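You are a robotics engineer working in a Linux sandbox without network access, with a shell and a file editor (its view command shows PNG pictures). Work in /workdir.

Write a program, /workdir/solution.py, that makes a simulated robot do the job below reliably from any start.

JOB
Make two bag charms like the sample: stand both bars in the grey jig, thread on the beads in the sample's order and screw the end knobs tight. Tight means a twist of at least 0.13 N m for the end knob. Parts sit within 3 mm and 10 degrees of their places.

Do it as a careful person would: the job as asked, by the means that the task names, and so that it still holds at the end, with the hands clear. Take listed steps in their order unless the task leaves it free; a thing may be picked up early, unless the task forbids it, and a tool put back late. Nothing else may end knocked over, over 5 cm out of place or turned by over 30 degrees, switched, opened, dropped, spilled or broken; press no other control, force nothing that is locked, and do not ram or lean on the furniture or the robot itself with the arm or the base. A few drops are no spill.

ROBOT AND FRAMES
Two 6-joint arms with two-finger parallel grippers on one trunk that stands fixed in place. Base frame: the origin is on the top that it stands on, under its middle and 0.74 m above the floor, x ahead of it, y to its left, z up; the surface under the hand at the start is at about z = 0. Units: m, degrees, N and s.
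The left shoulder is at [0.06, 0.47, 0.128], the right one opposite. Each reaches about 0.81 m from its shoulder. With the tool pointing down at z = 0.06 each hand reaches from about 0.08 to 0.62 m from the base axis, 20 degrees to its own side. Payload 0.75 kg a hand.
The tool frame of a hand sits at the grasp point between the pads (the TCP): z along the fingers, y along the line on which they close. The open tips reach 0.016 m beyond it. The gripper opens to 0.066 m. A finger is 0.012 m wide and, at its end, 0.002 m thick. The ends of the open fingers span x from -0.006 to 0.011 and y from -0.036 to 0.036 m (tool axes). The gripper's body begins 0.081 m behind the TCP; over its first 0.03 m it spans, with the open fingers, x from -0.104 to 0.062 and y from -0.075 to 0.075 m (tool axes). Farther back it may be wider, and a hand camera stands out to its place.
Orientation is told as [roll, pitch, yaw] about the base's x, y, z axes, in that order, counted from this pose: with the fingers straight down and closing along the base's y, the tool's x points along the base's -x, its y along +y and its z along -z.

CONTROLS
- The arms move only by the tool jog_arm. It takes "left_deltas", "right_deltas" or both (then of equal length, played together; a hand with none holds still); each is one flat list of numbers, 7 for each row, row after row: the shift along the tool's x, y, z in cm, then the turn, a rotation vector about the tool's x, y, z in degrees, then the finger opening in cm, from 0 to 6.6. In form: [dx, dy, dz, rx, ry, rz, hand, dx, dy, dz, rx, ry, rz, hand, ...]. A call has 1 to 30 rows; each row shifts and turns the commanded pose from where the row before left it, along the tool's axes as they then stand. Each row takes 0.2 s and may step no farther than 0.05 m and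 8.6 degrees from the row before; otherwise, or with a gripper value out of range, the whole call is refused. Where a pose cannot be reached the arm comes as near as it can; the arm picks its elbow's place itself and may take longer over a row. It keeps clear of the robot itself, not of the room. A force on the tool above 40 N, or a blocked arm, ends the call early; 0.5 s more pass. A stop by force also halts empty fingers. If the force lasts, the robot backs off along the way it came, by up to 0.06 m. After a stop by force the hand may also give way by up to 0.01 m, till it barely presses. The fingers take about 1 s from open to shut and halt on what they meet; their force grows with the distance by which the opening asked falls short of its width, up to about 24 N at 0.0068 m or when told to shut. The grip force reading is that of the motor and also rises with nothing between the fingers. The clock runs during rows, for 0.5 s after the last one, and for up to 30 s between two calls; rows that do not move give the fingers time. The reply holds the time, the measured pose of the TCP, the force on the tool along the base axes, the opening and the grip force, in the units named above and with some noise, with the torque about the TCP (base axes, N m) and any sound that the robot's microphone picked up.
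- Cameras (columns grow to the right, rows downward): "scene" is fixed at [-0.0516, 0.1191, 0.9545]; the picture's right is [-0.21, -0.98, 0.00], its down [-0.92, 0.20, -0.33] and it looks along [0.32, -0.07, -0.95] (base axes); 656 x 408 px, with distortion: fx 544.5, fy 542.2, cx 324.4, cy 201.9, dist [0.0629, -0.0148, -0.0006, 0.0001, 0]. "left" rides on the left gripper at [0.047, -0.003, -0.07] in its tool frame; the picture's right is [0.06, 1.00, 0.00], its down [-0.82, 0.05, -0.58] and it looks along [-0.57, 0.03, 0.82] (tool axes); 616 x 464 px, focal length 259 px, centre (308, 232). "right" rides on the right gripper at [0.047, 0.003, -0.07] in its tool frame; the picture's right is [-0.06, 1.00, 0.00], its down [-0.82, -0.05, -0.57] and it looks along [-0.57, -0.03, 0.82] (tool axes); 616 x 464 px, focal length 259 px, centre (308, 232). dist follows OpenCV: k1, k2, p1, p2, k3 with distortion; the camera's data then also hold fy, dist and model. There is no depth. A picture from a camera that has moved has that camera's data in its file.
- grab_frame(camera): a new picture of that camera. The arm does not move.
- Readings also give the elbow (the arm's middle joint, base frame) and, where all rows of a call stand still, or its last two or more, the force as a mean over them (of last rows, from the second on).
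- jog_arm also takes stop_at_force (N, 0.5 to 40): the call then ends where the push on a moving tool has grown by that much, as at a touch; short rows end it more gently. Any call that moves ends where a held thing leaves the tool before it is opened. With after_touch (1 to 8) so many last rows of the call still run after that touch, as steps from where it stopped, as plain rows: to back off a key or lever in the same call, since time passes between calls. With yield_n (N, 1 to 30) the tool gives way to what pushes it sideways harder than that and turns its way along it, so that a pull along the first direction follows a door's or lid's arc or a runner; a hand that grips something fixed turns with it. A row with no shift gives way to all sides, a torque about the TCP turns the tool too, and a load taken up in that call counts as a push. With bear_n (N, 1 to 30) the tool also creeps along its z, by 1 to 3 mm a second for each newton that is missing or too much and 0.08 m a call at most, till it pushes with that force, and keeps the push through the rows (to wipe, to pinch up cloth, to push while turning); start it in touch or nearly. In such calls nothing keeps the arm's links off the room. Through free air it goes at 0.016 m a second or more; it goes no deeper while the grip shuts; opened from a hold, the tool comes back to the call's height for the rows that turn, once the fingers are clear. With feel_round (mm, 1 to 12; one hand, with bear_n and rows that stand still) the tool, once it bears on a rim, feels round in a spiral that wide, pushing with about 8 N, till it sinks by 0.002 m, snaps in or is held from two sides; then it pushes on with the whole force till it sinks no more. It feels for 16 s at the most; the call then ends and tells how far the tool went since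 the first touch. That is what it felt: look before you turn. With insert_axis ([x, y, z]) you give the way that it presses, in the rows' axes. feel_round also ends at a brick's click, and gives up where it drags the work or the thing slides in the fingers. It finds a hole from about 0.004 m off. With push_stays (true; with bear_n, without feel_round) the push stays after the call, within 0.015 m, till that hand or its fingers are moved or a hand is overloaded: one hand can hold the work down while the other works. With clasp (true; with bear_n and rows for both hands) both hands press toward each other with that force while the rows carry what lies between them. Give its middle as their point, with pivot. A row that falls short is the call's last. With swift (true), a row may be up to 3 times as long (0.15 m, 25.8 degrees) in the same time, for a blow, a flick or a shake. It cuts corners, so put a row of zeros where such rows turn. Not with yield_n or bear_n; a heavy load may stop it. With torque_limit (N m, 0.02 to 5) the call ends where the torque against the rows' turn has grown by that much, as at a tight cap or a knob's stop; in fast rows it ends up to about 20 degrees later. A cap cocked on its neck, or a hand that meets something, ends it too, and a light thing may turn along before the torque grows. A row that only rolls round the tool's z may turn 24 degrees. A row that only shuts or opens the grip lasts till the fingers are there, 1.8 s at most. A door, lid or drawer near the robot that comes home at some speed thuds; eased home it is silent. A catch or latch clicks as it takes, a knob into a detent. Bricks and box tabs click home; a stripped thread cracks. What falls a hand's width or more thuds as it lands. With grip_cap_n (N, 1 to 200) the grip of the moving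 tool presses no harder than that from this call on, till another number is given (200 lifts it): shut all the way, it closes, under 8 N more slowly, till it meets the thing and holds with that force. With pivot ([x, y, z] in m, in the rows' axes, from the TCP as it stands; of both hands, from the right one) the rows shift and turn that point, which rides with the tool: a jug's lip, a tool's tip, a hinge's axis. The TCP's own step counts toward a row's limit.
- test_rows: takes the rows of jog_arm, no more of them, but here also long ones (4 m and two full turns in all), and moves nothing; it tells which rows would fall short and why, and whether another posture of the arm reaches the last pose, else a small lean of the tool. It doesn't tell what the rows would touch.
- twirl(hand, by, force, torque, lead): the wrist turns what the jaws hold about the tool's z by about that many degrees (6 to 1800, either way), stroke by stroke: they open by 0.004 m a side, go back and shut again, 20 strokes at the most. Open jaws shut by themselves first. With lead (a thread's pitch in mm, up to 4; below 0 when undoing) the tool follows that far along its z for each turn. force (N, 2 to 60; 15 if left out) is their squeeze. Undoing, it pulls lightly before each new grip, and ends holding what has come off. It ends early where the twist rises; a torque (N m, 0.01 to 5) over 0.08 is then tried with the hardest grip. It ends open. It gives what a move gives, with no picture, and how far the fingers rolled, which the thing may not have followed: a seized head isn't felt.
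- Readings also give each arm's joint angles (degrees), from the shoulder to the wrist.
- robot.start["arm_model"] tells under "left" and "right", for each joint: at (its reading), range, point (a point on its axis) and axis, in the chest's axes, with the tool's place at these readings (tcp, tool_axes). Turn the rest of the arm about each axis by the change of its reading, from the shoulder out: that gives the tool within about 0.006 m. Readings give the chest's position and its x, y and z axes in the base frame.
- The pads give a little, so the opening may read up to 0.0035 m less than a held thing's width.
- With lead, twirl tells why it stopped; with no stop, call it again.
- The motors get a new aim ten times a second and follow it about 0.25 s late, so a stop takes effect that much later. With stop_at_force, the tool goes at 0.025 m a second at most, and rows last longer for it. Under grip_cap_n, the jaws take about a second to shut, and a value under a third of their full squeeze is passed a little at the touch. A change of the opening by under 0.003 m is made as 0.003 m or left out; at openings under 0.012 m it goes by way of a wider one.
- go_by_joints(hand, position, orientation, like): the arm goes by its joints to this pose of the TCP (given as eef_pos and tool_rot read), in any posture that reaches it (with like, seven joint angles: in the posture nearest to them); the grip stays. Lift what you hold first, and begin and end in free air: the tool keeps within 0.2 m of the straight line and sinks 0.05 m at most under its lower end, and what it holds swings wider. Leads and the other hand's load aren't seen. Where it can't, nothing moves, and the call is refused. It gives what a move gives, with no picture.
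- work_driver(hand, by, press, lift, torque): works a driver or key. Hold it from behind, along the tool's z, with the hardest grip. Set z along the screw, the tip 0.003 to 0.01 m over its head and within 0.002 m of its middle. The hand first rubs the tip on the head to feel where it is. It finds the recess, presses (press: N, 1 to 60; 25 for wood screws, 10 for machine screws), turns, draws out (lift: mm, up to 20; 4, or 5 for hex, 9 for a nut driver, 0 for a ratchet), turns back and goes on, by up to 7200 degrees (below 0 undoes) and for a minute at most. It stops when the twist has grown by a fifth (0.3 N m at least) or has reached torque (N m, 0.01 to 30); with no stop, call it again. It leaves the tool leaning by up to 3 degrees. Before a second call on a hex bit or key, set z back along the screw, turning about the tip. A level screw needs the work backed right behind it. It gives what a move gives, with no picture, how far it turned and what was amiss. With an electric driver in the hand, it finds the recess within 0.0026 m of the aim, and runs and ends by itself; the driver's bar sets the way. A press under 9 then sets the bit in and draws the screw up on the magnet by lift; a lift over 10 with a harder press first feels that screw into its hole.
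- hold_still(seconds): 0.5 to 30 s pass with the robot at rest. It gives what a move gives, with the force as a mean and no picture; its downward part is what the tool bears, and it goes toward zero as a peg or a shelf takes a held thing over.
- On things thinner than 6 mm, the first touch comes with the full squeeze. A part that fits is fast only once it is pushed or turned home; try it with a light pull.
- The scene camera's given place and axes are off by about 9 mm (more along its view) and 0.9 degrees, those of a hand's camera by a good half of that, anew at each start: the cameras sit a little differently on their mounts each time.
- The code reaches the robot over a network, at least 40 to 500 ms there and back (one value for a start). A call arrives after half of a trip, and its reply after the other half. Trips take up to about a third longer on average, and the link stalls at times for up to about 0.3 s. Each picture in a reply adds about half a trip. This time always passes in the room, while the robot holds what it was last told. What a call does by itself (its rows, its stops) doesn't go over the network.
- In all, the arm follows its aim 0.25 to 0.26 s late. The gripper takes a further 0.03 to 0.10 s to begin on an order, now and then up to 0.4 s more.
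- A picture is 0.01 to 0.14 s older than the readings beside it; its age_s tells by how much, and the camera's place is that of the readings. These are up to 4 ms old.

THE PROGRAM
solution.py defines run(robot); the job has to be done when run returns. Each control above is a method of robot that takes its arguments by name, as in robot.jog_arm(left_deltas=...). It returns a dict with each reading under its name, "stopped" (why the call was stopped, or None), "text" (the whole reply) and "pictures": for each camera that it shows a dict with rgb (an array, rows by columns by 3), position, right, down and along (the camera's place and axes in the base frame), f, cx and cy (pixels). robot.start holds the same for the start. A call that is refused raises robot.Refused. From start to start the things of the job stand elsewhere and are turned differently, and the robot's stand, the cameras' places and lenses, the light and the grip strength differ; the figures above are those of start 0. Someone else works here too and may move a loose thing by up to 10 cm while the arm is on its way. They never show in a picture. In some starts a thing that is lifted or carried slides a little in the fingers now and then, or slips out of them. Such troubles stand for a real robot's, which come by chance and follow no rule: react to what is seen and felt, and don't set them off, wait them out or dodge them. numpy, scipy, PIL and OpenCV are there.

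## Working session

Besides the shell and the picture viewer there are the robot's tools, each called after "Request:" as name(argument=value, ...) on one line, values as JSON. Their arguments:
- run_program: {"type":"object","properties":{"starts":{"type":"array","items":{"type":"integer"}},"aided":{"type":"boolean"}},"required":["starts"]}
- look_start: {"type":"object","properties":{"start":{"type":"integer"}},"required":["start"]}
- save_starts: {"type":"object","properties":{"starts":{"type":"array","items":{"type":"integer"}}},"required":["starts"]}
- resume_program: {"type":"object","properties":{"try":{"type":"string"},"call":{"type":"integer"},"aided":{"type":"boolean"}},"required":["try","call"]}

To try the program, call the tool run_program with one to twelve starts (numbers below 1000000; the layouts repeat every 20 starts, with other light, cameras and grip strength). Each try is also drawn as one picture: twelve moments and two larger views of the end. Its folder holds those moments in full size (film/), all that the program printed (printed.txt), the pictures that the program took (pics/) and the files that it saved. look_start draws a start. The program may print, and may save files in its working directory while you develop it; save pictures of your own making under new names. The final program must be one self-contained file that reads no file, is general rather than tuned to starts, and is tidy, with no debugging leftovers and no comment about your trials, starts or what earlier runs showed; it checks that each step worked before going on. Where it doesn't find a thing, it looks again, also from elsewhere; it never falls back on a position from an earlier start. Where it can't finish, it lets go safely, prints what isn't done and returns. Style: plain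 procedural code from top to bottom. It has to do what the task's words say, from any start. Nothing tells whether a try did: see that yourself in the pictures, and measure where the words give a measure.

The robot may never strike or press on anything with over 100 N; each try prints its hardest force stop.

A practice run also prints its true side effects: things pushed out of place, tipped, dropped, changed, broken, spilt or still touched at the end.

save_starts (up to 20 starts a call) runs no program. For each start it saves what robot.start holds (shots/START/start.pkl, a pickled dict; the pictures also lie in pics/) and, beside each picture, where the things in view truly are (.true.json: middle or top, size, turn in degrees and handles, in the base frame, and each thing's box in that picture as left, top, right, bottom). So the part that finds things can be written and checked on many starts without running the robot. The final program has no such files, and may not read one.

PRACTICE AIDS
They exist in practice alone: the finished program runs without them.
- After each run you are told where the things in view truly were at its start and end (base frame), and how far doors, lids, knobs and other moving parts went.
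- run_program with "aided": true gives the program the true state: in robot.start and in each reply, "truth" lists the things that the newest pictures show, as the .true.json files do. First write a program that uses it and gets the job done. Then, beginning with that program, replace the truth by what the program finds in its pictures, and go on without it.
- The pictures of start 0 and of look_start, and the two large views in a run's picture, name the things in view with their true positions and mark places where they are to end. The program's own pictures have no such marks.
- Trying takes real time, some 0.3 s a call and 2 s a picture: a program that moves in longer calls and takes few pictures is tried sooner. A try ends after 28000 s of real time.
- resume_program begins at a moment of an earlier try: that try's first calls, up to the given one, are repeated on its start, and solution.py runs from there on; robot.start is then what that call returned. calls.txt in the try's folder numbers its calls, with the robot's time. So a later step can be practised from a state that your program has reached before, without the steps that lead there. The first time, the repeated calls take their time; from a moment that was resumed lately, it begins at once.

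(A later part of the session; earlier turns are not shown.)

```bash
cd /workdir && cat src/j_job.py && cat src/h_pick.py
```

```text
# ---------------------------------------------------------------- the job

def bring_out(job, arm):
    """Give this arm the table to itself."""
    if job.working is not arm:
        park(job.working)
        job.working = arm
    return arm


def clear_hand(arm):
    """Put what the hand holds back where it came from, open the fingers and lift them clear."""
    def over_source(rise):
        return shifted(arm.source, UP * rise)

    if arm.holding:
        try:
            travel(arm, over_source(50 * MM), 45 * MM)
            step_through(arm, over_source, (35 * MM, 26 * MM))
            if arm.holding == "bar":
                seat_bar(arm, over_source)
            else:
                step_through(arm, over_source, np.array([14, 8, 1]) * MM)
        except Trouble as trouble:
            print(f"While putting a part back: {trouble}.")
    set_grip(arm, max(arm.grip, 30 * MM))
    lift(arm, max(0.16 - tool_pose(arm)[2, 3], 0.01))


def persist(job, step, *arguments):
    """Try a step until it has worked, but not for ever."""
    for tries_left in reversed(range(6)):
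        try:
            return step(job, *arguments)
        except Trouble as trouble:
            say('TROUBLE', step.__name__, trouble, tool_pose(job.working)[:3, 3] / MM)  # dev
            clear_hand(job.working)
            if not tries_left or isinstance(trouble, Hopeless):
                raise
            print(f"Trying again, as {trouble}.")


def prepare_left(job):
    """Calibrate the left arm, and find the beads with it."""
    arm = bring_out(job, job.left)
    job.jig, views = calibrate(arm, job.jig)
    show_cal(arm)  # dev
    arm.room_floor = 0.02
    update_room(job)
    for view in views:
        note_things(job, view)
    beads = [thing.pose[:3, 3] for thing in job.loose if thing.kind != "knob"]
    note_things(job, look_from_above(arm, np.median(beads, axis=0) if beads else np.array([0.28, 0.2])))
    say(show_loose(job))  # dev


def make_charms(job):
    bring_out(job, job.right)
    survey(job)
    order = persist(job, read_sample)
    prepare_left(job)
    for _ in job.charms:
        persist(job, move_bar)
    for k in range(2):
        for kind in order:
            persist(job, thread_bead, k, kind)
    for k in range(2):
        persist(job, screw_knob, k)


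def report(job):
    for number, charm in enumerate(job.charms, 1):
        undone = [words for words, done in (("its bar does not stand in the jig", charm.standing),
                                            ("it lacks beads", len(charm.beads) == BEADS_ON_A_BAR),
                                            ("it has no tight knob", charm.tight)) if not done]
        print(f"Charm {number} is " + ("not done: " + ", ".join(undone) if undone else "done") + ".")


def run(robot):
    robot = Proxy(robot)  # dev
    job = SimpleNamespace(room={}, loose=[], in_holder=[True, True])
    job.left, job.right = make_arm(robot, "left", job.room), make_arm(robot, "right", job.room)
    job.charms = [SimpleNamespace(standing=False, beads=[], last_grip=None, turned=0.0, tight=False) for _ in range(2)]
    job.working = job.left
    DEV.job = job  # dev
    for stage in (make_charms, lambda job: clear_hand(job.working), lambda job: park(job.working)):
        try:
            stage(job)
        except (Trouble, robot.Refused) as trouble:
            print(f"Stopped, as {trouble}.")
    report(job)
    summary()  # dev


# ---------------------------------------------------------------- taking a bead or a knob

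def grasp_of(thing, yaw, lean):
    """The tool's pose at which the pads hold the thing by its middle, with their lowest corner off the floor."""
    over = min(KINDS[thing.kind][1] / 2 - 2.6 * MM, 5 * MM)
    slope, side = np.tan(max(abs(lean), 1e-6)), np.copysign(1, lean)
    inside = (min(over / slope, PAD_WIDTH / np.cos(lean) - over * slope) - over * slope) / 2
    corner = thing.pose[:3, 3] - rotation(UP * yaw) @ [side * inside, 0, over]
    return pose(corner, tool_axes(yaw, lean)) @ pose([-side * PAD_WIDTH / 2, 0, -FINGERTIP])


def opening_for(kind):
    return 2 * KINDS[kind][0] + 12 * MM


def grasp_plan(arm, thing, leans):
    """The best way for this arm to take the thing with one of these leans, or None."""
    options = []
    for lean, cost in leans.items():
        for yaw, off in yaws_from(arm, thing.pose[:3, 3]):
            grasp = grasp_of(thing, yaw, lean)
            options.append(SimpleNamespace(cost=cost + 0.3 * off, poses=[grasp, shifted(grasp, UP * 0.04)],
                                           arm=arm, thing=thing, yaw=yaw, lean=lean))
    return choose(arm, options, opening_for(thing.kind), id(thing))


def measure_thing(view, thing, reach, sights):
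    """Measure a thing that lies within this reach of where it was seen, and tell whether it does.

    Its height comes from where this line of sight crosses the earlier ones.
    """
    spread = np.r_[3 * MM, 3 * MM, 2 * MM, [0.01 * DEG] * 3]
    fit = fit_round(view, thing.kind, thing.pose, grid(np.eye(3)[0], reach, np.eye(3)[1], reach), spread)
    say('  ', thing.kind, 'fit %.2f c%.2f s%.2f' % (fit.score, fit.colour, fit.strength), (fit.pose[:3, 3] - thing.pose[:3, 3]) / MM, truth_of(view, thing))  # dev
    if fit.score < 0.3 or fit.colour < 0.4 or fit.strength < 0.42:
        return False
    eye = view.camera[:3, 3]
    line = unit(fit.pose[:3, 3] - eye)
    sights.append((np.eye(3) - np.outer(line, line), eye))
    weights = sights[:1] + [(across / len(sights[1:]), start) for across, start in sights[1:]]
    weights.append((np.diag([0, 0, 0.02]), UP * thing.height))
    crossing = np.linalg.solve(sum(across for across, _ in weights), sum(across @ start for across, start in weights))
    height = np.clip(crossing[2], thing.height - 7 * MM, thing.height + 7 * MM)
    thing.pose = pose(eye + line * (height - eye[2]) / line[2], thing.pose[:3, :3])
    say('      dz %.1f size dz %.1f' % ((height - thing.height) / MM, (fit.pose[2, 3] - thing.height) / MM))  # dev
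    return True


def pick_up(job, plan):
    """Take a bead or a knob as planned. Gives its pose in the tool's frame, or None if it is not there."""
    arm, thing, sights = plan.arm, plan.thing, []

    def over_thing(rise):
        return shifted(grasp_of(thing, plan.yaw, plan.lean), UP * rise)

    arm.grip = opening_for(thing.kind)
    shifts = np.array([[38, 0, 50], [45, 0, 85], [0, 45, 50], [0, -45, 50], [20, 0, 45], [0, 0, 45]]) * MM
    first = choose(arm, [SimpleNamespace(cost=cost, poses=[over_thing(0) @ pose(-shift)])
                         for cost, shift in enumerate(shifts)], arm.grip)
    travel(arm, over_thing(40 * MM) if first is None else first.poses[0])
    if not measure_thing(look(arm), thing, 12 * MM, sights):
        return None
    move(arm, over_thing(32 * MM), over_thing(16 * MM))
    for tolerance in np.array([0, 1.7, 2, 2.5, 3]) * MM:
        view = look(arm)
        if not measure_thing(view, thing, 5 * MM, sights):
            break
        rep(arm, over_thing(0), ' grasp')  # dev
        if np.abs(miss_of(arm, over_thing(0))).max() < tolerance:
            return close_on(job, arm, view, plan)
        step_through(arm, over_thing, [0] if tolerance else [5 * MM, 0])
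    lift(arm, 40 * MM)
    return None


def close_on(job, arm, view, plan):
    """Grip the thing between the open fingers and lift it. Gives its pose in the tool's frame."""
    held = inverse(view.tool) @ pose(plan.thing.pose[:3, 3], rotation(UP * plan.yaw))
    held[1, 3] = 0
    set_grip(arm, 0)
    arm.holding, arm.source = plan.thing.kind, view.tool
    forget(job, plan.thing)
    lift(arm, 35 * MM)
    return measure_held(look(arm), held)


def measure_held(view, held):
    """The pose of the held bead or knob in the tool's frame, as the picture shows it.

    The picture tells the line of sight to the thing well and its distance badly. So the thing is put on that
    line, at the nearest point; if that is far off, at the point that a slide up or down would lead to.
    """
    kind, guess = view.arm.holding, view.tool @ held
    shifts = grid(UP, 9 * MM, view.tool[:3, 1], 1.5 * MM, 0.3 * MM)
    fit = fit_round(view, kind, guess, shifts, np.r_[2 * MM, 1 * MM, 2 * MM, np.array([0.01, 3, 0.01]) * DEG])
    if fit.score < 0.4:
        say('  held ?? %.2f' % fit.score)  # dev
        return held
    sight, change = unit(fit.pose[:3, 3] - view.camera[:3, 3]), fit.pose[:3, 3] - guess[:3, 3]
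    slid = abs(np.cross(change, sight) @ view.tool[:3, 1]) > 1.6 * MM
    weighted = sight * [1, 1, 0.06 if slid else 1]
    change = change - sight * (change @ weighted) / (sight @ weighted)
    say('  held%s %.2f c%.2f s%.2f w %.1f' % (' SLID' * int(slid), fit.score, fit.colour, fit.strength, view.grip / MM), held[:3, 3] / MM, guess[:3, :3].T @ change / MM, 'fit', difference(view.tool @ held, fit.pose)[[0, 1, 2, 4]] * [1000, 1000, 1000, 57.3], truth_in_hand(view, kind))  # dev
    return pose(apply(inverse(view.tool), guess[:3, 3] + change), held[:3, :3])


def fetch(job, k, kind):
    """Take a thing of this kind with an arm that can bring it to this bar. Gives its pose in the tool's frame."""
    arms = [job.right, job.left] if kind == "knob" else [job.left, job.right]
    near = np.array([0.28, arms[0].side * 0.2, 0])

    def best_plan():
        things = [thing for thing in job.loose if thing.kind == kind]
        for arm in arms if things else []:
            leans = leans_at_bar(job, arm, k, kind)
            plan = cheapest(grasp_plan(arm, thing, leans) for thing in things)
            if plan is not None:
                return plan
        return None

    def plan_after(view):
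        note_things(job, view)
        return best_plan()

    plan = best_plan()
    for _ in range(6):
        for arm in arms:
            if plan is None:
                bring_out(job, arm)
                arm.grip = OPEN
                plan = search(arm, plan_after, near)
        if plan is None:
            raise Trouble(f"no {name_of(kind)} is to be seen within reach")
        bring_out(job, plan.arm)
        held = pick_up(job, plan)
        if held is not None:
            return held
        say('NOT PICKED', kind)  # dev
        forget(job, plan.thing)
        near, plan = plan.thing.pose[:3, 3], None
    raise Trouble(f"a {name_of(kind)} cannot be picked up")
```

```bash
cd /workdir && cat src/a_base.py src/b_motion.py src/b_motion2.py
```

```text
"""Make two bag charms like the sample.

The right hand stands the bars in the jig and screws on the knobs; the left hand threads the beads.
Both arms are first calibrated by looking at the jig, and every thing is measured with the hand's
own camera just before it is taken or put in place. Poses are 4 x 4 matrices, in metres and radians.
"""
from types import SimpleNamespace

import cv2
import numpy as np
from scipy import ndimage
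from scipy.optimize import least_squares
from scipy.spatial.transform import Rotation

MM = 0.001
DEG = np.pi / 180
UP = np.array([0.0, 0.0, 1.0])
TOOL_DOWN = np.diag([-1.0, 1.0, -1.0])

# The hand. Its opening reads no less than LEAST_ON_... while it holds such a thing.
JOINTS = [0, 1, 3, 4, 5, 6]
OPEN = 66 * MM
FINGERTIP, PAD_WIDTH = 16 * MM, 13 * MM
WRIST = 200 * MM
ROW_LIMITS = np.array([49 * MM, 8.4 * DEG])
LEAST_ON_A_BAR, LEAST_ON_A_BEAD = 0.4 * MM, 9 * MM

# The table. Nothing on it is as high as SKY.
BEADS_ON_A_BAR = 5
SKY = 0.185
LEANS = np.radians([0, 12, -12, 24, -24, 35, -35, 40])
WORK_MIDDLE, WORK_HALF_WIDTH = np.array([0.25, -0.04, 0.0]), 0.44

# The blocks, each with places in its own frame, which lies in the middle of its top.
JIG_SIZE = np.array([140, 60, 24]) * MM
SLOT_SIZE = np.array([14.9, 4.8]) * MM
SLOT_PLACES = (-35 * MM, 35 * MM)
HOLDER_SIZE = np.array([100, 45, 22]) * MM
HOLDER_PLACES = (-25 * MM, 25 * MM)
SAMPLE_SIZE = np.array([60, 90, 26]) * MM
PLATE_SIZE = np.array([6, 70, 150]) * MM
PLATE_PLACE = 24 * MM
SAMPLE_STACK = np.array([-6, 0, 24]) * MM
TRAY_FLOOR = 4 * MM

# A bar's frame lies in the middle of its collar's underside, with x along the tab's width.
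COLLAR_HEIGHT, SHAFT_RADIUS, BAR_HEIGHT = 9 * MM, 2 * MM, 82 * MM
BAR_GRIP, BAR_OPENING = 41 * MM, 24 * MM

# Each kind of round thing: its radius, its height, the radius of its flat ends and its hue.
KINDS = {
    "teal": (7.3 * MM, 14 * MM, 5.6 * MM, 175),
    "white": (8.05 * MM, 10 * MM, 6.5 * MM, None),
    "pink": (9.7 * MM, 16 * MM, 5.7 * MM, 338),
    "yellow": (8.05 * MM, 10 * MM, 6.5 * MM, 48),
    "blue": (8.35 * MM, 13 * MM, 5.3 * MM, 228),
    "red": (9.7 * MM, 16 * MM, 5.7 * MM, 1),
    "purple": (7.3 * MM, 14 * MM, 5.6 * MM, 272),
    "knob": (7.55 * MM, 16 * MM, 7.55 * MM, 37),
}
BEADS = [kind for kind in KINDS if kind != "knob"]
BORE_RADIUS, COUNTERSINK = 2.5 * MM, 1.3 * MM
KNOB_PROFILE = np.array([[6.6, -8], [7.6, -7], [7.6, 2], [6.9, 4.4], [4.3, 6.7], [0, 8]]) * MM
THREAD_START, THREAD_PITCH, THREAD_TURNS = 5.7 * MM, 0.7 * MM, 6
SCREWING_OPENING = 38 * MM
SNUG, TIGHT = 0.1, 0.13


class Trouble(Exception):
    """A step has not worked."""


class Dropped(Trouble):
    """A held thing has left the fingers."""


class Hopeless(Trouble):
    """Trying again would not help."""


# ---------------------------------------------------------------- geometry

def pose(position=(0, 0, 0), axes=None):
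    result = np.eye(4)
    result[:3, 3] = position
    if axes is not None:
        result[:3, :3] = axes
    return result


def rotation(vector):
    return cv2.Rodrigues(np.asarray(vector, float))[0]


def rotation_vector(axes):
    return Rotation.from_matrix(axes).as_rotvec()


def nudge(six):
    """The pose of a small shift (first three numbers) and turn (last three)."""
    return pose(six[:3], rotation(six[3:]))


def difference(start, end):
    """The shift and turn that lead from one pose to another, in the axes of the first."""
    step = inverse(start) @ end
    return np.r_[step[:3, 3], rotation_vector(step[:3, :3])]


def inverse(frame):
    return pose(-frame[:3, :3].T @ frame[:3, 3], frame[:3, :3].T)


def apply(frame, points):
    return np.asarray(points) @ frame[:3, :3].T + frame[:3, 3]


def shifted(frame, shift):
    return pose(frame[:3, 3] + shift, frame[:3, :3])


def unit(vectors):
    return vectors / np.maximum(np.linalg.norm(vectors, axis=-1, keepdims=True), 1e-12)


def flat_pose(x, y, yaw, z=0.0):
    return pose([x, y, z], rotation(UP * yaw))


def level(frame, height):
    return flat_pose(frame[0, 3], frame[1, 3], heading(frame[:3, 0]), height)


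def heading(vector):
    return np.arctan2(vector[1], vector[0])


def wrap(angle):
    return (angle + np.pi) % (2 * np.pi) - np.pi


def tool_axes(yaw, lean=0.0):
    """Tool axes with the camera looking towards yaw and the fingers leaning that way by lean."""
    return rotation(UP * yaw) @ rotation([0, -lean, 0]) @ TOOL_DOWN


def true_axes(columns):
    u, _, v = np.linalg.svd(np.array(columns, float).T)
    return u @ v


# ---------------------------------------------------------------- arm model

def read_pose(reply, name):
    turn = Rotation.from_euler("xyz", reply[name + "_tool_rot"], degrees=True)
    return pose(reply[name + "_eef_pos"], turn.as_matrix() @ TOOL_DOWN)


def told_camera(picture):
    return pose(picture["position"], true_axes([picture[key] for key in ("right", "down", "along")]))


def make_arm(robot, name, room):
    start = robot.start
    model = start["arm_model"][name]
    chest = np.array(start["chest position"])
    arm = SimpleNamespace(robot=robot, name=name, side=1 if name == "left" else -1, whites=[])
    arm.room, arm.room_floor = room, SKY - 0.02
    arm.zero = np.radians(model["at"])[JOINTS]
    arm.limits = np.radians(model["range"])[JOINTS]
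    arm.points = np.array(model["point"])[JOINTS] + chest
    arm.axes = unit(np.array(model["axis"])[JOINTS])
    arm.home = pose(model["tcp"] + chest, true_axes(model["tool_axes"]))
    arm.told_mount = inverse(read_pose(start, name)) @ told_camera(start["pictures"][name])
    arm.mount = arm.told_mount
    arm.offsets = np.zeros(6)
    arm.base = np.eye(4)
    arm.lead = np.zeros(6)
    arm.grip, arm.holding, arm.source = OPEN, None, None
    take_readings(arm, start)
    return arm


def forward(arm, joints):
    """The tool's pose and its Jacobian at these joint angles, by the robot's own model."""
    frame = np.eye(4)
    axes, points = [], []
    for axis, point, angle in zip(arm.axes, arm.points, joints - arm.zero):
        axes.append(frame[:3, :3] @ axis)
        points.append(apply(frame, point))
        turn = rotation(axis * angle)
        frame = frame @ pose(point - turn @ point, turn)
    tool = frame @ arm.home
    return tool, np.vstack([np.cross(axes, tool[:3, 3] - np.array(points)).T, np.transpose(axes)])


def solve_joints(arm, goal, joints):
    """Joint angles near the given ones at which the robot's own model reaches the goal, or None."""
    for _ in range(30):
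        tool, jacobian = forward(arm, joints)
        miss = np.r_[goal[:3, 3] - tool[:3, 3], rotation_vector(goal[:3, :3] @ tool[:3, :3].T)]
        if np.abs(miss).max() < 1e-5:
            return joints
        step = np.linalg.solve(jacobian.T @ jacobian + 1e-6 * np.eye(6), jacobian.T @ miss)
        joints = joints + step * min(1.0, 0.4 / np.abs(step).max())
    return None


def take_readings(arm, reply):
    coarse = np.radians(reply[arm.name + "_joint angles"])[JOINTS]
    fine = solve_joints(arm, read_pose(reply, arm.name), coarse)
    arm.joints = coarse if fine is None else fine
    arm.width = reply[arm.name + "_grip_width"]
    arm.force = np.array(reply.get(arm.name + "_mean force", reply[arm.name + "_force"]))


def tool_pose(arm, joints=None):
    """Where the tool truly is, by the calibration."""
    return arm.base @ forward(arm, (arm.joints if joints is None else joints) + arm.offsets)[0]


def solve_true(arm, goal, joints):
    found = solve_joints(arm, inverse(arm.base) @ goal, joints + arm.offsets)
    return None if found is None else found - arm.offsets


def joints_for(arm, goal, spare=0.0):
    """The joint readings at which the tool truly has this pose, or None unless it is in reach with this to spare."""
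    wrist = apply(inverse(arm.base) @ goal, [0, 0, -WRIST]) - arm.points[1]
    if not 0.14 + spare < np.linalg.norm(wrist) < 0.602 - spare:
        return None
    roll = arm.side * wrap(heading(goal[:3, 1]) - np.pi / 2 - heading(wrist))
    joints = solve_true(arm, goal, np.array([-arm.side * heading(wrist), 15 * DEG, 80 * DEG, 0, 75 * DEG, roll]))
    if joints is None:
        return None
    joints[5] = wrap(joints[5])
    margins = np.r_[joints - arm.limits[:, 0], arm.limits[:, 1] - joints,
                    joints[4] - 11 * DEG, 79 * DEG - abs(joints[3])]
    return joints if margins.min() > 2.5 * DEG + spare / WRIST else None


# ---------------------------------------------------------------- moving

def name_of(kind):
    return f"{kind} bead" if kind in BEADS else kind


def control(arm, name, **arguments):
    """Use one of the robot's controls, and make sure that the hand still has what it held."""
    reply = getattr(arm.robot, name)(**arguments)
    take_readings(arm, reply)
    if arm.holding and reply["stopped"]:
        take_readings(arm, arm.robot.hold_still(seconds=0.5))
    if arm.holding and arm.width < (LEAST_ON_A_BAR if arm.holding == "bar" else LEAST_ON_A_BEAD):
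        lost, arm.holding, arm.lead = arm.holding, None, np.zeros(6)
        raise Dropped(f"a {name_of(lost)} has slipped out of the {arm.name} hand")
    return reply


def send_rows(arm, steps, **options):
    rows = [np.r_[step[:3] * 100, step[3:] / DEG, arm.grip * 100] for step in steps]
    return control(arm, "jog_arm", **{arm.name + "_deltas": np.ravel(rows).tolist()}, **options)


def friction_band(joints):
    """How far the command must lead each joint before it moves; for the shoulder this grows with the reach."""
    return np.radians([0.1, 0.55, 0.4, 0.22, 0.25, 0.08]) + [0, 0.008 * joints[1], 0, 0, 0, 0]


def send_aims(arm, aims, last_lead):
    """Take the commanded pose through these joint angles, and keep track of how far it leads the arm."""
    before, steps = arm.joints, []
    for start, end in zip([arm.joints + arm.lead] + aims, aims):
        for count in range(1, 100):
            frames = [forward(arm, joints)[0] for joints in np.linspace(start, end, count + 1)]
            parts = np.array([difference(*pair) for pair in zip(frames, frames[1:])])
            if np.all(np.linalg.norm(parts.reshape(-1, 2, 3), axis=2) < ROW_LIMITS):
                break
        steps.extend(parts)
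    for first in range(0, len(steps), 30):
        if send_rows(arm, steps[first:first + 30])["stopped"]:
            arm.lead = np.zeros(6)
            return False
    dragged = (arm.joints - before) * np.sign(last_lead) > 0.3 * DEG
    band = friction_band(arm.joints)
    left_over = np.clip(aims[-1] - arm.joints, -1.3 * band, 1.3 * band)
    arm.lead = np.where(dragged & (np.abs(last_lead) > 0.9 * band), last_lead, left_over)
    return True


def line_path(arm, start, goal, step):
    """Joint angles that carry the tool along a straight line, while it turns as the joints allow."""
    ends = [tool_pose(arm, start), tool_pose(arm, goal)]
    turning = [tool_pose(arm, start + (goal - start) * share) for share in np.linspace(0, 1, 5)]
    turn = max(np.linalg.norm(difference(*pair)[3:]) for pair in zip(turning, turning[1:])) * 4
    count = int(1.3 * max(np.linalg.norm(ends[1][:3, 3] - ends[0][:3, 3]) / step, turn / (7 * DEG))) + 1
    path = []
    for share in np.arange(1, count + 1) / count:
        share -= 0.3 * np.sin(2 * np.pi * share) / (2 * np.pi)
        joints = start + (goal - start) * share
        frame = pose(ends[0][:3, 3] * (1 - share) + ends[1][:3, 3] * share, tool_pose(arm, joints)[:3, :3])
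        straight = solve_true(arm, frame, joints)
        path.append(joints if straight is None else straight)
    return path


def move(arm, *goals):
    """Move the tool through these poses. The command leads each joint by its friction band."""
    joints, lead, aims = arm.joints, arm.lead, []
    for goal in goals:
        target = joints_for(arm, goal)
        if target is None:
            raise Trouble(f"the {arm.name} hand cannot reach {np.round(goal[:3, 3], 3)}")
        for point in line_path(arm, joints, target, 42 * MM):
            change = point - joints
            share = np.minimum(np.abs(change) / (0.1 * DEG), 1)
            lead = lead + (np.sign(change) * friction_band(point) - lead) * share
            joints = point
            aims.append(joints + lead)
    return send_aims(arm, aims, lead)


def miss_of(arm, goal):
    return tool_pose(arm)[:3, 3] - goal[:3, 3]


def settle(arm, goal, tolerance, tries):
    for _ in range(tries):
        if np.linalg.norm(miss_of(arm, goal) * [1, 1, 0.5]) < tolerance or not move(arm, goal):
            break


def relax(arm):
    """Take the strain off the joints, so that the arm does not creep."""
    send_aims(arm, [arm.joints], np.zeros(6))


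def set_grip(arm, opening):
    arm.grip, arm.holding = opening, None
    send_rows(arm, [np.zeros(6)])


# ---------------------------------------------------------------- keeping clear

def hand_boxes(opening, overhang=0.0):
    """Boxes in the tool's frame that hold the fingers, a thing that juts out of them, the body and the camera."""
    depths = np.array([0, 10, 22, 36, 52, 72, 97]) * MM
    boxes = []
    for near, far in zip(depths, depths[1:]):
        side = min(opening / 2 + 2 * MM + 0.48 * far, 75 * MM)
        boxes.append([[-6 * MM - 0.38 * far, -side, FINGERTIP - far], [9 * MM + 0.15 * far, side, FINGERTIP - near]])
    boxes.append([[-8 * MM, -8 * MM, 0], [8 * MM + overhang / 2, 8 * MM, FINGERTIP + overhang]])
    boxes.append([[-0.104, -0.075, -0.2], [0.062, 0.075, -0.081]])
    boxes.append([[0.045, -0.023, -0.09], [0.066, 0.023, -0.058]])
    boxes.append([[0.03, -0.023, -0.102], [0.078, 0.023, -0.07]])
    return np.array(boxes)


def lowest_point(frame, boxes):
    return frame[2, 3] + np.minimum(boxes[:, 0] * frame[2, :3], boxes[:, 1] * frame[2, :3]).sum(axis=1).min()


def clearance(frame, boxes, points):
    """How far the hand is from the nearest of these points; below zero, how deep it is in them."""
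    near = points[np.linalg.norm(points - frame[:3, 3], axis=1) < 0.22]
    local = apply(inverse(frame), near)[:, None]
    outside = np.maximum(boxes[:, 0] - local, local - boxes[:, 1])
    gaps = np.linalg.norm(np.maximum(outside, 0), axis=2) + np.minimum(outside.max(axis=2), 0)
    return gaps.min(initial=0.1)


def obstacles(room, *left_out):
    return np.vstack([np.zeros((0, 3))] + [points for name, points in room.items() if name not in left_out])


def block_points(frame, size, middle=(0, 0)):
    """Points all over a block that stands on the table."""
    spans = [np.linspace(-side / 2, side / 2, int(side / 0.012) + 2) for side in size]
    points = np.stack(np.meshgrid(*spans), axis=-1).reshape(-1, 3) + [*middle, size[2] / 2 - frame[2, 3]]
    return apply(frame, points)


def post_points(place, radius, top):
    heights = np.arange(top, 0, -0.01)
    ring = radius * np.array([[np.cos(angle), np.sin(angle)] for angle in np.arange(6) * np.pi / 3])
    return np.array([[*(place[:2] + offset), height] for offset in ring for height in heights])


def raised(arm, frame, height):
    """The pose at this height over the given one, or nearer to the shoulder where that is out of reach."""
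    inward = unit((arm.points[1] - frame[:3, 3]) * [1, 1, 0])
    for pull in np.arange(0, 0.2, 0.015):
        higher = shifted(frame, UP * max(height - frame[2, 3], 0) + inward * pull)
        if joints_for(arm, higher) is not None:
            return higher
    return None


def lift(arm, rise):
    """Raise the hand by this much."""
    frame = tool_pose(arm)
    goal = raised(arm, frame, frame[2, 3] + rise)
    if goal is None:
        send_rows(arm, [np.r_[frame[2, :3] * rise / 5, 0, 0, 0]] * 5)
    else:
        move(arm, goal)


def step_through(arm, goal_at, heights):
    """Move through the poses at these heights, coming to rest and aiming anew at each."""
    for height in heights:
        move(arm, goal_at(height))


def travel(arm, goal, overhang=0.0):
    """Go up, across and down to the goal, as low as the things on the way allow."""
    boxes = hand_boxes(max(arm.grip, arm.width), overhang)
    points = obstacles(arm.room)
    start = tool_pose(arm)
    best = None
    for height in [max(start[2, 3], goal[2, 3]), 0.1, 0.135, 0.17, 0.205, 0.24, 0.28]:
        if height < max(start[2, 3], goal[2, 3]):
            continue
        stops = [raised(arm, start, height), raised(arm, goal, height)]
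        if any(stop is None for stop in stops):
            continue
        way = [tool_pose(arm, joints) for joints in line_path(arm, *(joints_for(arm, stop) for stop in stops), 0.02)]
        room = min(min(clearance(frame, boxes, points), lowest_point(frame, boxes) - arm.room_floor) for frame in way)
        if best is None or room > best[0]:
            best = room, stops
        if room > 15 * MM:
            break
    stops = [] if best is None else [stop for stop, end in zip(best[1], (start, goal))
                                     if np.linalg.norm(stop[:3, 3] - end[:3, 3]) > 5 * MM]
    if not move(arm, *stops, goal):
        raise Trouble(f"the {arm.name} hand was stopped on its way")


def park(arm):
    travel(arm, pose([0.32, arm.side * 0.4, 0.29], tool_axes(0)))


def choose(arm, options, opening, *left_out, spare=8 * MM):
    """The option whose poses are all in reach and that costs least, counting tight places and a stretched arm."""
    boxes, points = hand_boxes(opening), obstacles(arm.room, *left_out)
    best, least = None, np.inf
    for option in sorted(options, key=lambda option: option.cost):
        if option.cost > least:
            break
        room = min(min(clearance(frame, boxes, points), lowest_point(frame, boxes[-3:]) - 8 * MM)
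                   for frame in option.poses)
        cost = option.cost + (max(0.0, 14 * MM - room) / (6 * MM)) ** 2
        if room > 0 and cost < least:
            joints = [joints_for(arm, frame, spare) for frame in option.poses]
            if all(angles is not None for angles in joints):
                cost += max(0.0, 32 * DEG - min(angles[2] for angles in joints)) / (15 * DEG)
                if cost < least:
                    best, least = option, cost
                    best.room = room  # dev
    if best is not None:
        best.cost = least
        if hasattr(best, 'lean'): say('  chose cost %.2f room %.0f' % (least, best.room / MM), {k: round(v / DEG) for k, v in vars(best).items() if k in ('yaw', 'lean')})  # dev
    return best


def cheapest(plans):
    return min((plan for plan in plans if plan is not None), key=lambda plan: plan.cost, default=None)


def yaws_from(arm, place):
    """All headings for the hand over this place, each with its turn away from straight outward."""
    outward = heading(place - arm.points[1])
    return [(outward + turn, abs(turn)) for turn in np.arange(-165, 166, 15) * DEG]
```

```bash
cd /workdir && cat src/d_things.py src/f_room.py
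```

```text
# ---------------------------------------------------------------- the jig, the holder and the sample

def warm_mask(view):
    return view.warmth > 0.2 * (view.rgb[..., 0] + view.rgb[..., 2]) + 0.03


def block_guesses(view, mask, size):
    """A pose for each patch of the mask that is about as large as a block of this size."""
    mask = cv2.morphologyEx(mask.astype(np.uint8), cv2.MORPH_OPEN, np.ones((5, 5), np.uint8))
    guesses = []
    for contour in cv2.findContours(mask, cv2.RETR_EXTERNAL, cv2.CHAIN_APPROX_NONE)[0]:
        points = on_level(view, contour[:, 0], 0.7 * size[2])[:, :2]
        middle, sides, angle = cv2.minAreaRect((points / MM).astype(np.float32))
        short, long = np.sort(sides) * MM / np.sort(size[:2])
        near = np.linalg.norm(np.array(middle) * MM - view.camera[:2, 3]) < 0.45
        if near and 0.6 < short < 2 and 0.7 < long < 1.6:
            guesses += [flat_pose(*np.array(middle) * MM, (angle + turn) * DEG, size[2]) for turn in (0, 90)]
    return guesses


def fit_jig(view, guess, spread, reaches, slots=SLOT_PLACES):
    def outline(eye):
        holes = [rectangle(eye, np.array([x, 0, 0]), SLOT_SIZE, 2.4 * MM, hole=True) for x in slots]
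        return joined([rectangle(eye, np.zeros(3), JIG_SIZE, 3.5 * MM)] + holes)
    return fit_outline(view, np.dstack([view.warmth, 0.2 * view.grey]), outline, guess, spread, reaches, 0.008, 0.5)


def find_jig(view, spread, slots=SLOT_PLACES):
    """Find the jig anywhere in the picture by its bluish tint."""
    tint = cv2.GaussianBlur(view.warmth / (view.grey + 0.05), (0, 0), 1.5)
    fits = [fit_jig(view, guess @ nudge([0, 0, 0, roll * spread[3], 0, 0]), spread, (14, 8, 5, 3, 2, 2), slots)
            for limit in (-0.035, -0.06)
            for guess in block_guesses(view, (tint < limit) & (view.grey > 0.25), JIG_SIZE)
            for roll in (0, -1.5, 1.5)]
    best = max(fits, key=lambda fit: fit.good.sum(), default=None)
    return best if best is not None and best.score > 0.7 and best.good.mean() > 0.55 else None


def fit_block(view, size, guess, spread, reaches):
    def outline(eye):
        return rectangle(eye, np.zeros(3), size, 3 * MM)
    return fit_outline(view, view.warmth, outline, guess, spread, reaches, 0.02, 0.5)


def wooden_blocks(view, size):
    """Fits of a block of this size to each patch of wood in the picture, the best first."""
    spread = np.array([10 * MM, 10 * MM, 1.5 * MM, 0.5 * DEG, 0.5 * DEG, 20 * DEG])
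    fits = [fit_block(view, size, guess, spread, (12, 8, 5, 3, 2))
            for guess in block_guesses(view, warm_mask(view), size)]
    return sorted((fit for fit in fits if fit.shown.mean() > 0.85), key=lambda fit: -fit.score)


def find_holder(view):
    fits = wooden_blocks(view, HOLDER_SIZE)
    return level(fits[0].pose, HOLDER_SIZE[2]) if fits and fits[0].score > 0.72 else None


def refit_holder(view, holder):
    """Measure the holder from close by. A shift along its length is easily missed, so a few are tried."""
    spread = np.array([4 * MM, 4 * MM, 1.5 * MM, 0.25 * DEG, 0.25 * DEG, 5 * DEG])
    fits = [fit_block(view, HOLDER_SIZE, holder @ pose([shift * MM, 0, 0]), spread, (8, 5, 3, 2))
            for shift in (0, 4, -4, 8, -8)]
    best = max(fits, key=lambda fit: fit.score)
    return best if best.score > max(fits[0].score + 0.1, 0.9) else fits[0]


def find_sample(view):
    """The frame of the sample's foot, with x towards its dark back plate."""
    for fit in wooden_blocks(view, SAMPLE_SIZE):
        for turn in (0, np.pi):
            frame = level(fit.pose, SAMPLE_SIZE[2]) @ flat_pose(0, 0, turn)
            face = [[PLATE_PLACE, y * MM, z * MM] for y in (-28, -20, 20, 28) for z in range(15, 110, 10)]
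            pixels = project(view, apply(frame, face))
            dark = (sample(view.grey, pixels) < 0.55) & (np.abs(sample(view.warmth, pixels)) < 0.08)
            if fit.score > 0.5 and dark.mean() > 0.8:
                return frame
    return None


# ---------------------------------------------------------------- bars

def bar_shows(view, slot, lowest):
    """Whether the picture shows a bar upright in this slot, from this height up."""
    heights = np.linspace(lowest, BAR_HEIGHT - 3 * MM, 12)
    side = unit(np.cross(slot[:3, 3] - view.camera[:3, 3], UP))
    pixels = project(view, apply(slot, np.outer(heights, UP))[:, None] + np.outer(np.arange(-2, 3) * 0.7 * MM, side))
    golden = looks_like(sample(view.rgb, pixels), "knob", 25).any(axis=1)
    return golden.mean() > 0.6


def collar_shows(view, slot):
    """Whether the picture shows a bar's collar, golden or gleaming, on both sides of this slot."""
    points = np.array([[x, y, 4] for x in (-2, 0, 2) for y in (-5.5, -4.5, 4.5, 5.5)]) * MM
    pixels = project(view, apply(slot, points))
    return np.mean((sample(view.warmth, pixels) > 0.05) | (sample(view.grey, pixels) > 0.95)) > 0.7


def goldness(view):
    red, green, blue = np.moveaxis(view.rgb, -1, 0)
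    return np.clip((np.minimum(red, 1.3 * green) - blue) / (red + blue + 0.1) / 0.3, 0, 1)


def tip_outline(eye):
    """The outline of a bar's threaded end, whose frame lies at the very tip."""
    end = np.array([[SHAFT_RADIUS, -30 * MM], [SHAFT_RADIUS, -2 * MM], [0.9 * MM, 0]])
    points, outward = round_outline(eye, end, 24)
    cap = points[:, 2] > -3 * MM
    sides = np.outer(np.tile([-1, 1], 5), unit(np.cross(eye, UP)))
    flanks = sides * SHAFT_RADIUS - np.outer(np.repeat(np.arange(3, 8), 2) * MM, UP)
    return np.vstack([points[cap], flanks]), np.vstack([outward[cap], sides])


def measure_tip(view, tip):
    """Where the picture shows a bar's tip that is expected here; if it is not plain to see, just here."""
    shifts = grid(np.eye(3)[0], 5 * MM, np.eye(3)[1], 5 * MM, 0.2 * MM)
    points, outward = tip_outline(view.camera[:3, 3] - tip)
    normals = 1.2 * edge_normals(view, pose(tip), points, outward)
    pixels = project(view, tip + points + shifts[:, None])
    image = goldness(view)
    scores = np.mean(sample(image, pixels - normals) - sample(image, pixels + normals), axis=1)
    say('  tip %.2f' % scores.max(), shifts[scores.argmax()] / MM)  # dev
    return tip + shifts[scores.argmax()] if scores.max() > 0.46 else tip


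# ---------------------------------------------------------------- beads and knobs

def hue_of(colours):
    red, green, blue = np.moveaxis(colours, -1, 0)
    return np.degrees(np.arctan2(np.sqrt(3) * (green - blue), 2 * red - green - blue))


def coloured(colours):
    return np.ptp(colours, axis=-1) > 0.25 * colours.max(axis=-1) + 0.04


def looks_like(colours, kind, tolerance=14):
    if kind == "white":
        return ~coloured(colours)
    return coloured(colours) & (np.abs(wrap((hue_of(colours) - KINDS[kind][3]) * DEG)) < tolerance * DEG)


def kind_of(colour):
    """The kind of coloured thing whose hue is nearest to that of this colour."""
    return min((kind for kind in KINDS if kind != "white"),
               key=lambda kind: abs(wrap((hue_of(colour) - KINDS[kind][3]) * DEG)))


def read_stack(view, foot, count):
    """The kinds of so many beads that lie on one another from this point up, and how sure the least sure is."""
    found, sure = [], 1.0
    for _ in range(count):
        shares = {kind: side_share(view, foot, kind) for kind in BEADS}
        found.append(max(shares, key=shares.get))
        sure = min(sure, shares[found[-1]])
        foot = foot + UP * KINDS[found[-1]][1]
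    return found, min(sure, 2 * side_share(view, foot + UP * 2 * MM, "knob"))


def side_share(view, foot, kind):
    """How much of the near side of a thing that stands on this point has the colour of its kind."""
    radius, height = KINDS[kind][:2]
    sight = unit(foot + UP * height / 2 - view.camera[:3, 3])
    side = unit(np.cross(sight, UP))
    points = [foot + UP * height / 2 + radius * (down * np.cross(sight, side) + across * side)
              for down in (0.4, 0.55, 0.7) for across in (-0.4, -0.2, 0, 0.2, 0.4)]
    colours = sample(view.rgb, project(view, points))
    return np.mean(looks_like(colours, kind) & (colours.mean(axis=1) > (0.3 if kind == "white" else 0)))


def round_patches(view, mask):
    """The roundish patches of a mask that are about as large as a bead or a knob."""
    found = []
    for contour in cv2.findContours(mask.astype(np.uint8), cv2.RETR_EXTERNAL, cv2.CHAIN_APPROX_NONE)[0]:
        hull = cv2.convexHull(contour)
        moments = cv2.moments(hull)
        if moments["m00"] < 25 or cv2.contourArea(contour) < 0.6 * moments["m00"]:
            continue
        pixel = np.array([moments["m10"], moments["m01"]]) / moments["m00"]
        distance = np.linalg.norm(on_level(view, pixel, 10 * MM) - view.camera[:3, 3])
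        radii = np.linalg.norm(sight_lines(view, hull[:, 0]) - sight_lines(view, pixel), axis=1) * distance
        whole = np.all(in_picture(view, hull[:, 0], 1)) and sample(view.free, hull[:, 0]).min() > 0
        if whole and distance < 0.5 and 5.5 * MM < radii.max() < 13.5 * MM and radii.min() > 0.45 * radii.max():
            inside = np.argwhere(cv2.fillConvexPoly(np.zeros(mask.shape, np.uint8), hull, 1))
            around = sample(view.rgb, pixel + (hull[:, 0] - pixel) * 1.6)
            found.append(SimpleNamespace(pixel=pixel, colours=view.rgb[inside[:, 0], inside[:, 1]],
                                         around=np.median(around, axis=0)))
    return found


def things_in(view):
    """The beads and knobs that the picture shows, each with its kind and its pose."""
    ground = cv2.resize(cv2.medianBlur(np.uint8(np.clip(view.grey[::4, ::4], 0, 1) * 255), 25), view.grey.shape[::-1])
    bright = (view.grey > ground / 255 * 1.6) & (view.grey > 0.45)
    found = []
    for patch in round_patches(view, coloured(view.rgb) | bright):
        tinted = patch.colours[coloured(patch.colours)]
        kind = kind_of(np.median(tinted, axis=0)) if len(tinted) > 0.2 * len(patch.colours) else "white"
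        on_tray = patch.around.mean() < 0.58
        if kind in ("yellow", "knob"):
            kind = "yellow" if hue_of(np.median(tinted, axis=0)) > (40 if on_tray else 45) else "knob"
        if not coloured(patch.around) and (on_tray or kind != "white"):
            floor = TRAY_FLOOR if on_tray and kind != "knob" else 0.0
            height = floor + KINDS[kind][1] / 2
            found.append(SimpleNamespace(kind=kind, height=height, pose=pose(on_level(view, patch.pixel, height))))
    return found


def profile_of(kind):
    """Radii and heights along the side of a round thing, whose frame lies in its middle."""
    radius, height, end, _ = KINDS[kind]
    if kind == "knob":
        return KNOB_PROFILE
    if height < 1.3 * radius:
        rounding = radius - end
        return np.array([[end, -height / 2], [radius, rounding - height / 2],
                         [radius, height / 2 - rounding], [end, height / 2]])
    shares = np.linspace(-1, 1, 15)
    return np.c_[np.sqrt(radius ** 2 - (radius ** 2 - end ** 2) * shares ** 2), shares * height / 2]


def outline_of(kind):
    profile = profile_of(kind)

    def outline(eye):
        parts = [round_outline(eye, profile)]
        if kind != "knob" and abs(unit(eye)[2]) > 0.55:
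            parts.append(circle(eye, BORE_RADIUS, np.sign(eye[2]) * (profile[-1, 1] - COUNTERSINK)))
        return joined(parts)
    return outline


def fit_round(view, kind, guess, shifts, spread):
    """Fit a bead or a knob, starting from the best of these shifts; colour tells how much of it has its colour."""
    outline = outline_of(kind)
    start, strength = best_shift(view, outline, guess, shifts)
    fit = fit_outline(view, view.rgb, outline, start, spread, (2.5, 2, 1.5), 0.012, 0.6, in_hand=True)
    middle = project(view, fit.pose[:3, 3])
    inner = middle + (fit.pixels[:40] - middle) * np.array([0.55, 0.8])[:, None, None]
    fit.colour = looks_like(sample(view.rgb, inner), kind).mean()
    fit.strength = strength
    return fit


def grid(first, first_reach, second, second_reach, step=0.6 * MM):
    """Shifts along two directions."""
    return np.array([first * a + second * b for a in np.arange(-first_reach, first_reach + step / 2, step)
                     for b in np.arange(-second_reach, second_reach + step / 2, step)])


# ---------------------------------------------------------------- what stands where

def update_room(job):
    """Put everything that the hands must keep clear of into the room."""
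    room = job.room
    room.clear()
    room["fixed"] = job.fixed
    room["sample stand"] = np.vstack([block_points(job.sample, SAMPLE_SIZE),
                                      block_points(job.sample, PLATE_SIZE, (PLATE_PLACE, 0))])
    room["sample"] = post_points(apply(job.sample, SAMPLE_STACK), 10 * MM, 0.13)
    room["jig"] = block_points(job.jig, JIG_SIZE)
    room["holder"] = block_points(job.holder, HOLDER_SIZE)
    for k in range(2):
        if job.in_holder[k]:
            room["waiting", k] = post_points(holder_slot(job, k)[:3, 3], 2 * MM, HOLDER_SIZE[2] + BAR_HEIGHT)
        if job.charms[k].standing:
            room["charm", k] = post_points(jig_slot(job, k)[:3, 3], 9 * MM, JIG_SIZE[2] + BAR_HEIGHT + 7 * MM)
    for thing in job.loose:
        room[id(thing)] = post_points(thing.pose[:3, 3], 8 * MM, thing.pose[2, 3] + 7 * MM)


def holder_slot(job, k):
    return job.holder @ pose([HOLDER_PLACES[k], 0, 0])


def jig_slot(job, k):
    return job.jig @ pose([SLOT_PLACES[k], 0, 0])


def open_slots(job):
    return [place for place, charm in zip(SLOT_PLACES, job.charms) if not charm.standing]


def other_woodwork(views, known):
    """Points in the air that lie on wood in every picture that shows them, apart from the known things."""
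    spans = np.arange(-0.05, 0.62, 0.012), np.arange(-0.56, 0.1, 0.012), np.arange(0.03, 0.175, 0.02)
    points = np.stack(np.meshgrid(*spans), axis=-1).reshape(-1, 3)
    wooden, bare = np.zeros(len(points)), np.zeros(len(points))
    for view in views:
        pixels = project(view, points)
        sight = unit(points - view.camera[:3, 3])
        shown = in_picture(view, pixels) & (sight[:, 2] < -0.45) & (sight @ view.camera[:3, 2] > 0)
        columns, rows = np.round(pixels[shown]).astype(int).T
        wood = cv2.dilate(np.uint8(view.warmth > 0.12), np.ones((5, 5), np.uint8))[rows, columns]
        wooden[shown] += view.free[rows, columns] * wood
        bare[shown] += view.free[rows, columns] * (1 - wood)
    solid = ((wooden >= 2) & (bare <= 0.2 * wooden)).reshape(len(spans[1]), len(spans[0]), -1)
    pieces = ndimage.label(np.logical_and.accumulate(solid, axis=2), np.ones((3, 3, 3)))[0].ravel()
    points = points[(pieces > 0) & (np.bincount(pieces)[pieces] > 8)]
    return points[np.linalg.norm(points[:, None, :2] - np.array(known)[:, :2], axis=2).min(axis=1) > 0.085]


def note_things(job, view):
    """Replace what is known of the beads and knobs in this picture's field by what it shows."""
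    eye = view.camera[:3, 3]
    taken = obstacles(job.room, "jig", "sample stand", *map(id, job.loose))

    def plainly_seen(thing):
        place = thing.pose[:3, 3]
        pixel = project(view, place)
        beside = np.linalg.norm(np.cross(taken - eye, unit(place - eye)), axis=1)
        return (in_picture(view, pixel, 15) and sample(view.free, pixel + circle(eye, 10.0, 0)[0][:, :2]).min() > 0
                and unit(place - eye)[2] < -0.7 and beside[taken[:, 2] > 0.015].min() > 9 * MM)

    seen = [thing for thing in things_in(view) if abs(thing.pose[1, 3]) < WORK_HALF_WIDTH and plainly_seen(thing)]
    job.loose = seen + [thing for thing in job.loose if not plainly_seen(thing)
                        and all(np.linalg.norm(thing.pose[:3, 3] - new.pose[:3, 3]) > 15 * MM for new in seen)]
    update_room(job)


def forget(job, thing):
    job.loose = [other for other in job.loose if other is not thing]
    update_room(job)


def read_sample(job):
    """Look at the sample from the front and name its beads from the bottom up."""
    arm = job.right
    foot = apply(job.sample, SAMPLE_STACK)
    arm.grip = OPEN
    for side in (0, 25 * DEG, -25 * DEG, 45 * DEG, -45 * DEG):
        options = []
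        for lean in np.radians([0, 10, 20, 30]):
            for slant in np.radians([45, 52, 60]):
                for distance in (0.15, 0.18, 0.22):
                    axes = tool_axes(heading(job.sample[:3, 0]) + side, lean)
                    sight = [-np.sin(slant - lean), 0, np.cos(slant - lean)]
                    options.append(SimpleNamespace(poses=[camera_on(arm, foot + UP * 0.03, axes, distance, sight)],
                                                   cost=abs(slant - 55 * DEG) * 3 + distance * 10 - lean))
        option = choose(arm, options, OPEN + 0.02)
        if option is None:
            continue
        travel(arm, option.poses[0])
        view = look(arm)
        order, sure = max((read_stack(view, foot + UP * rise * MM, BEADS_ON_A_BAR) for rise in (0, -1.5, 1.5, -3, 3)),
                          key=lambda reading: reading[1])
        say('sample', order, sure)  # dev
        if sure > 0.7:
            return order
    raise Trouble("the beads of the sample cannot be made out")


def survey(job):
    """Calibrate the right arm, and find the things that stand up from the table."""
    arm = job.right
    job.jig, views = calibrate(arm)
    show_cal(arm)  # dev

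    def remembering(finder):
        def find(view):
            views.append(view)
            return finder(view)
        return find

    def first_seen(finder, place):
        seen = [frame for frame in map(finder, views) if frame is not None]
        return seen[-1][:3, 3] if seen else np.array(place)

    job.holder = locate(arm, remembering(find_holder), first_seen(find_holder, [0.25, -0.17, 0]), "the bar holder")
    job.sample = locate(arm, remembering(find_sample), first_seen(find_sample, [0.42, -0.05, 0]), "the sample")
    views += [look_from_above(arm, np.array([x, -0.3])) for x in (0.36, 0.18)]
    wood = other_woodwork(views, [job.holder[:3, 3], job.sample[:3, 3]])
    job.fixed = np.vstack([wood, post_points(np.zeros(3), 0.03, 0.5), post_points(np.zeros(3), 0.055, 0.08)])
    update_room(job)
    for view in views:
        note_things(job, view)
    say('wood', len(wood), show_loose(job))  # dev
    arm.room_floor = 0.02


def jig_in_place(job, view):
    """Measure the jig from close by. Its height is known, so what the picture says of it corrects the arm."""
    spread = np.array([4 * MM, 4 * MM, 1.5 * MM, 0.25 * DEG, 0.25 * DEG, 2 * DEG])
    fit = fit_jig(view, job.jig, spread, (8, 5, 3, 2, 2), open_slots(job))
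    say('  jig %.2f n%d' % (fit.score, fit.good.sum()), difference(job.jig, fit.pose) * ([1000] * 3 + [57.3] * 3))  # dev
    if fit.score < 0.6 or fit.good.sum() < 20:
        return False
    view.arm.base = shifted(view.arm.base, UP * (JIG_SIZE[2] - fit.pose[2, 3]))
    place_view(view)
    job.jig = level(fit.pose, JIG_SIZE[2])
    update_room(job)
    return True


def facing_like(frame, earlier):
    """A block's frame, turned by half a turn if that is nearer to how it stood."""
    return frame if frame[:3, 0] @ earlier[:3, 0] > 0 else frame @ flat_pose(0, 0, np.pi)


def find_jig_again(job, arm):
    spread = np.array([10 * MM, 10 * MM, 2 * MM, 0.5 * DEG, 0.5 * DEG, 10 * DEG])
    fit = locate(arm, lambda view: find_jig(view, spread, open_slots(job)), job.jig[:3, 3], "the jig")
    job.jig = facing_like(level(fit.pose, JIG_SIZE[2]), job.jig)
    update_room(job)
```

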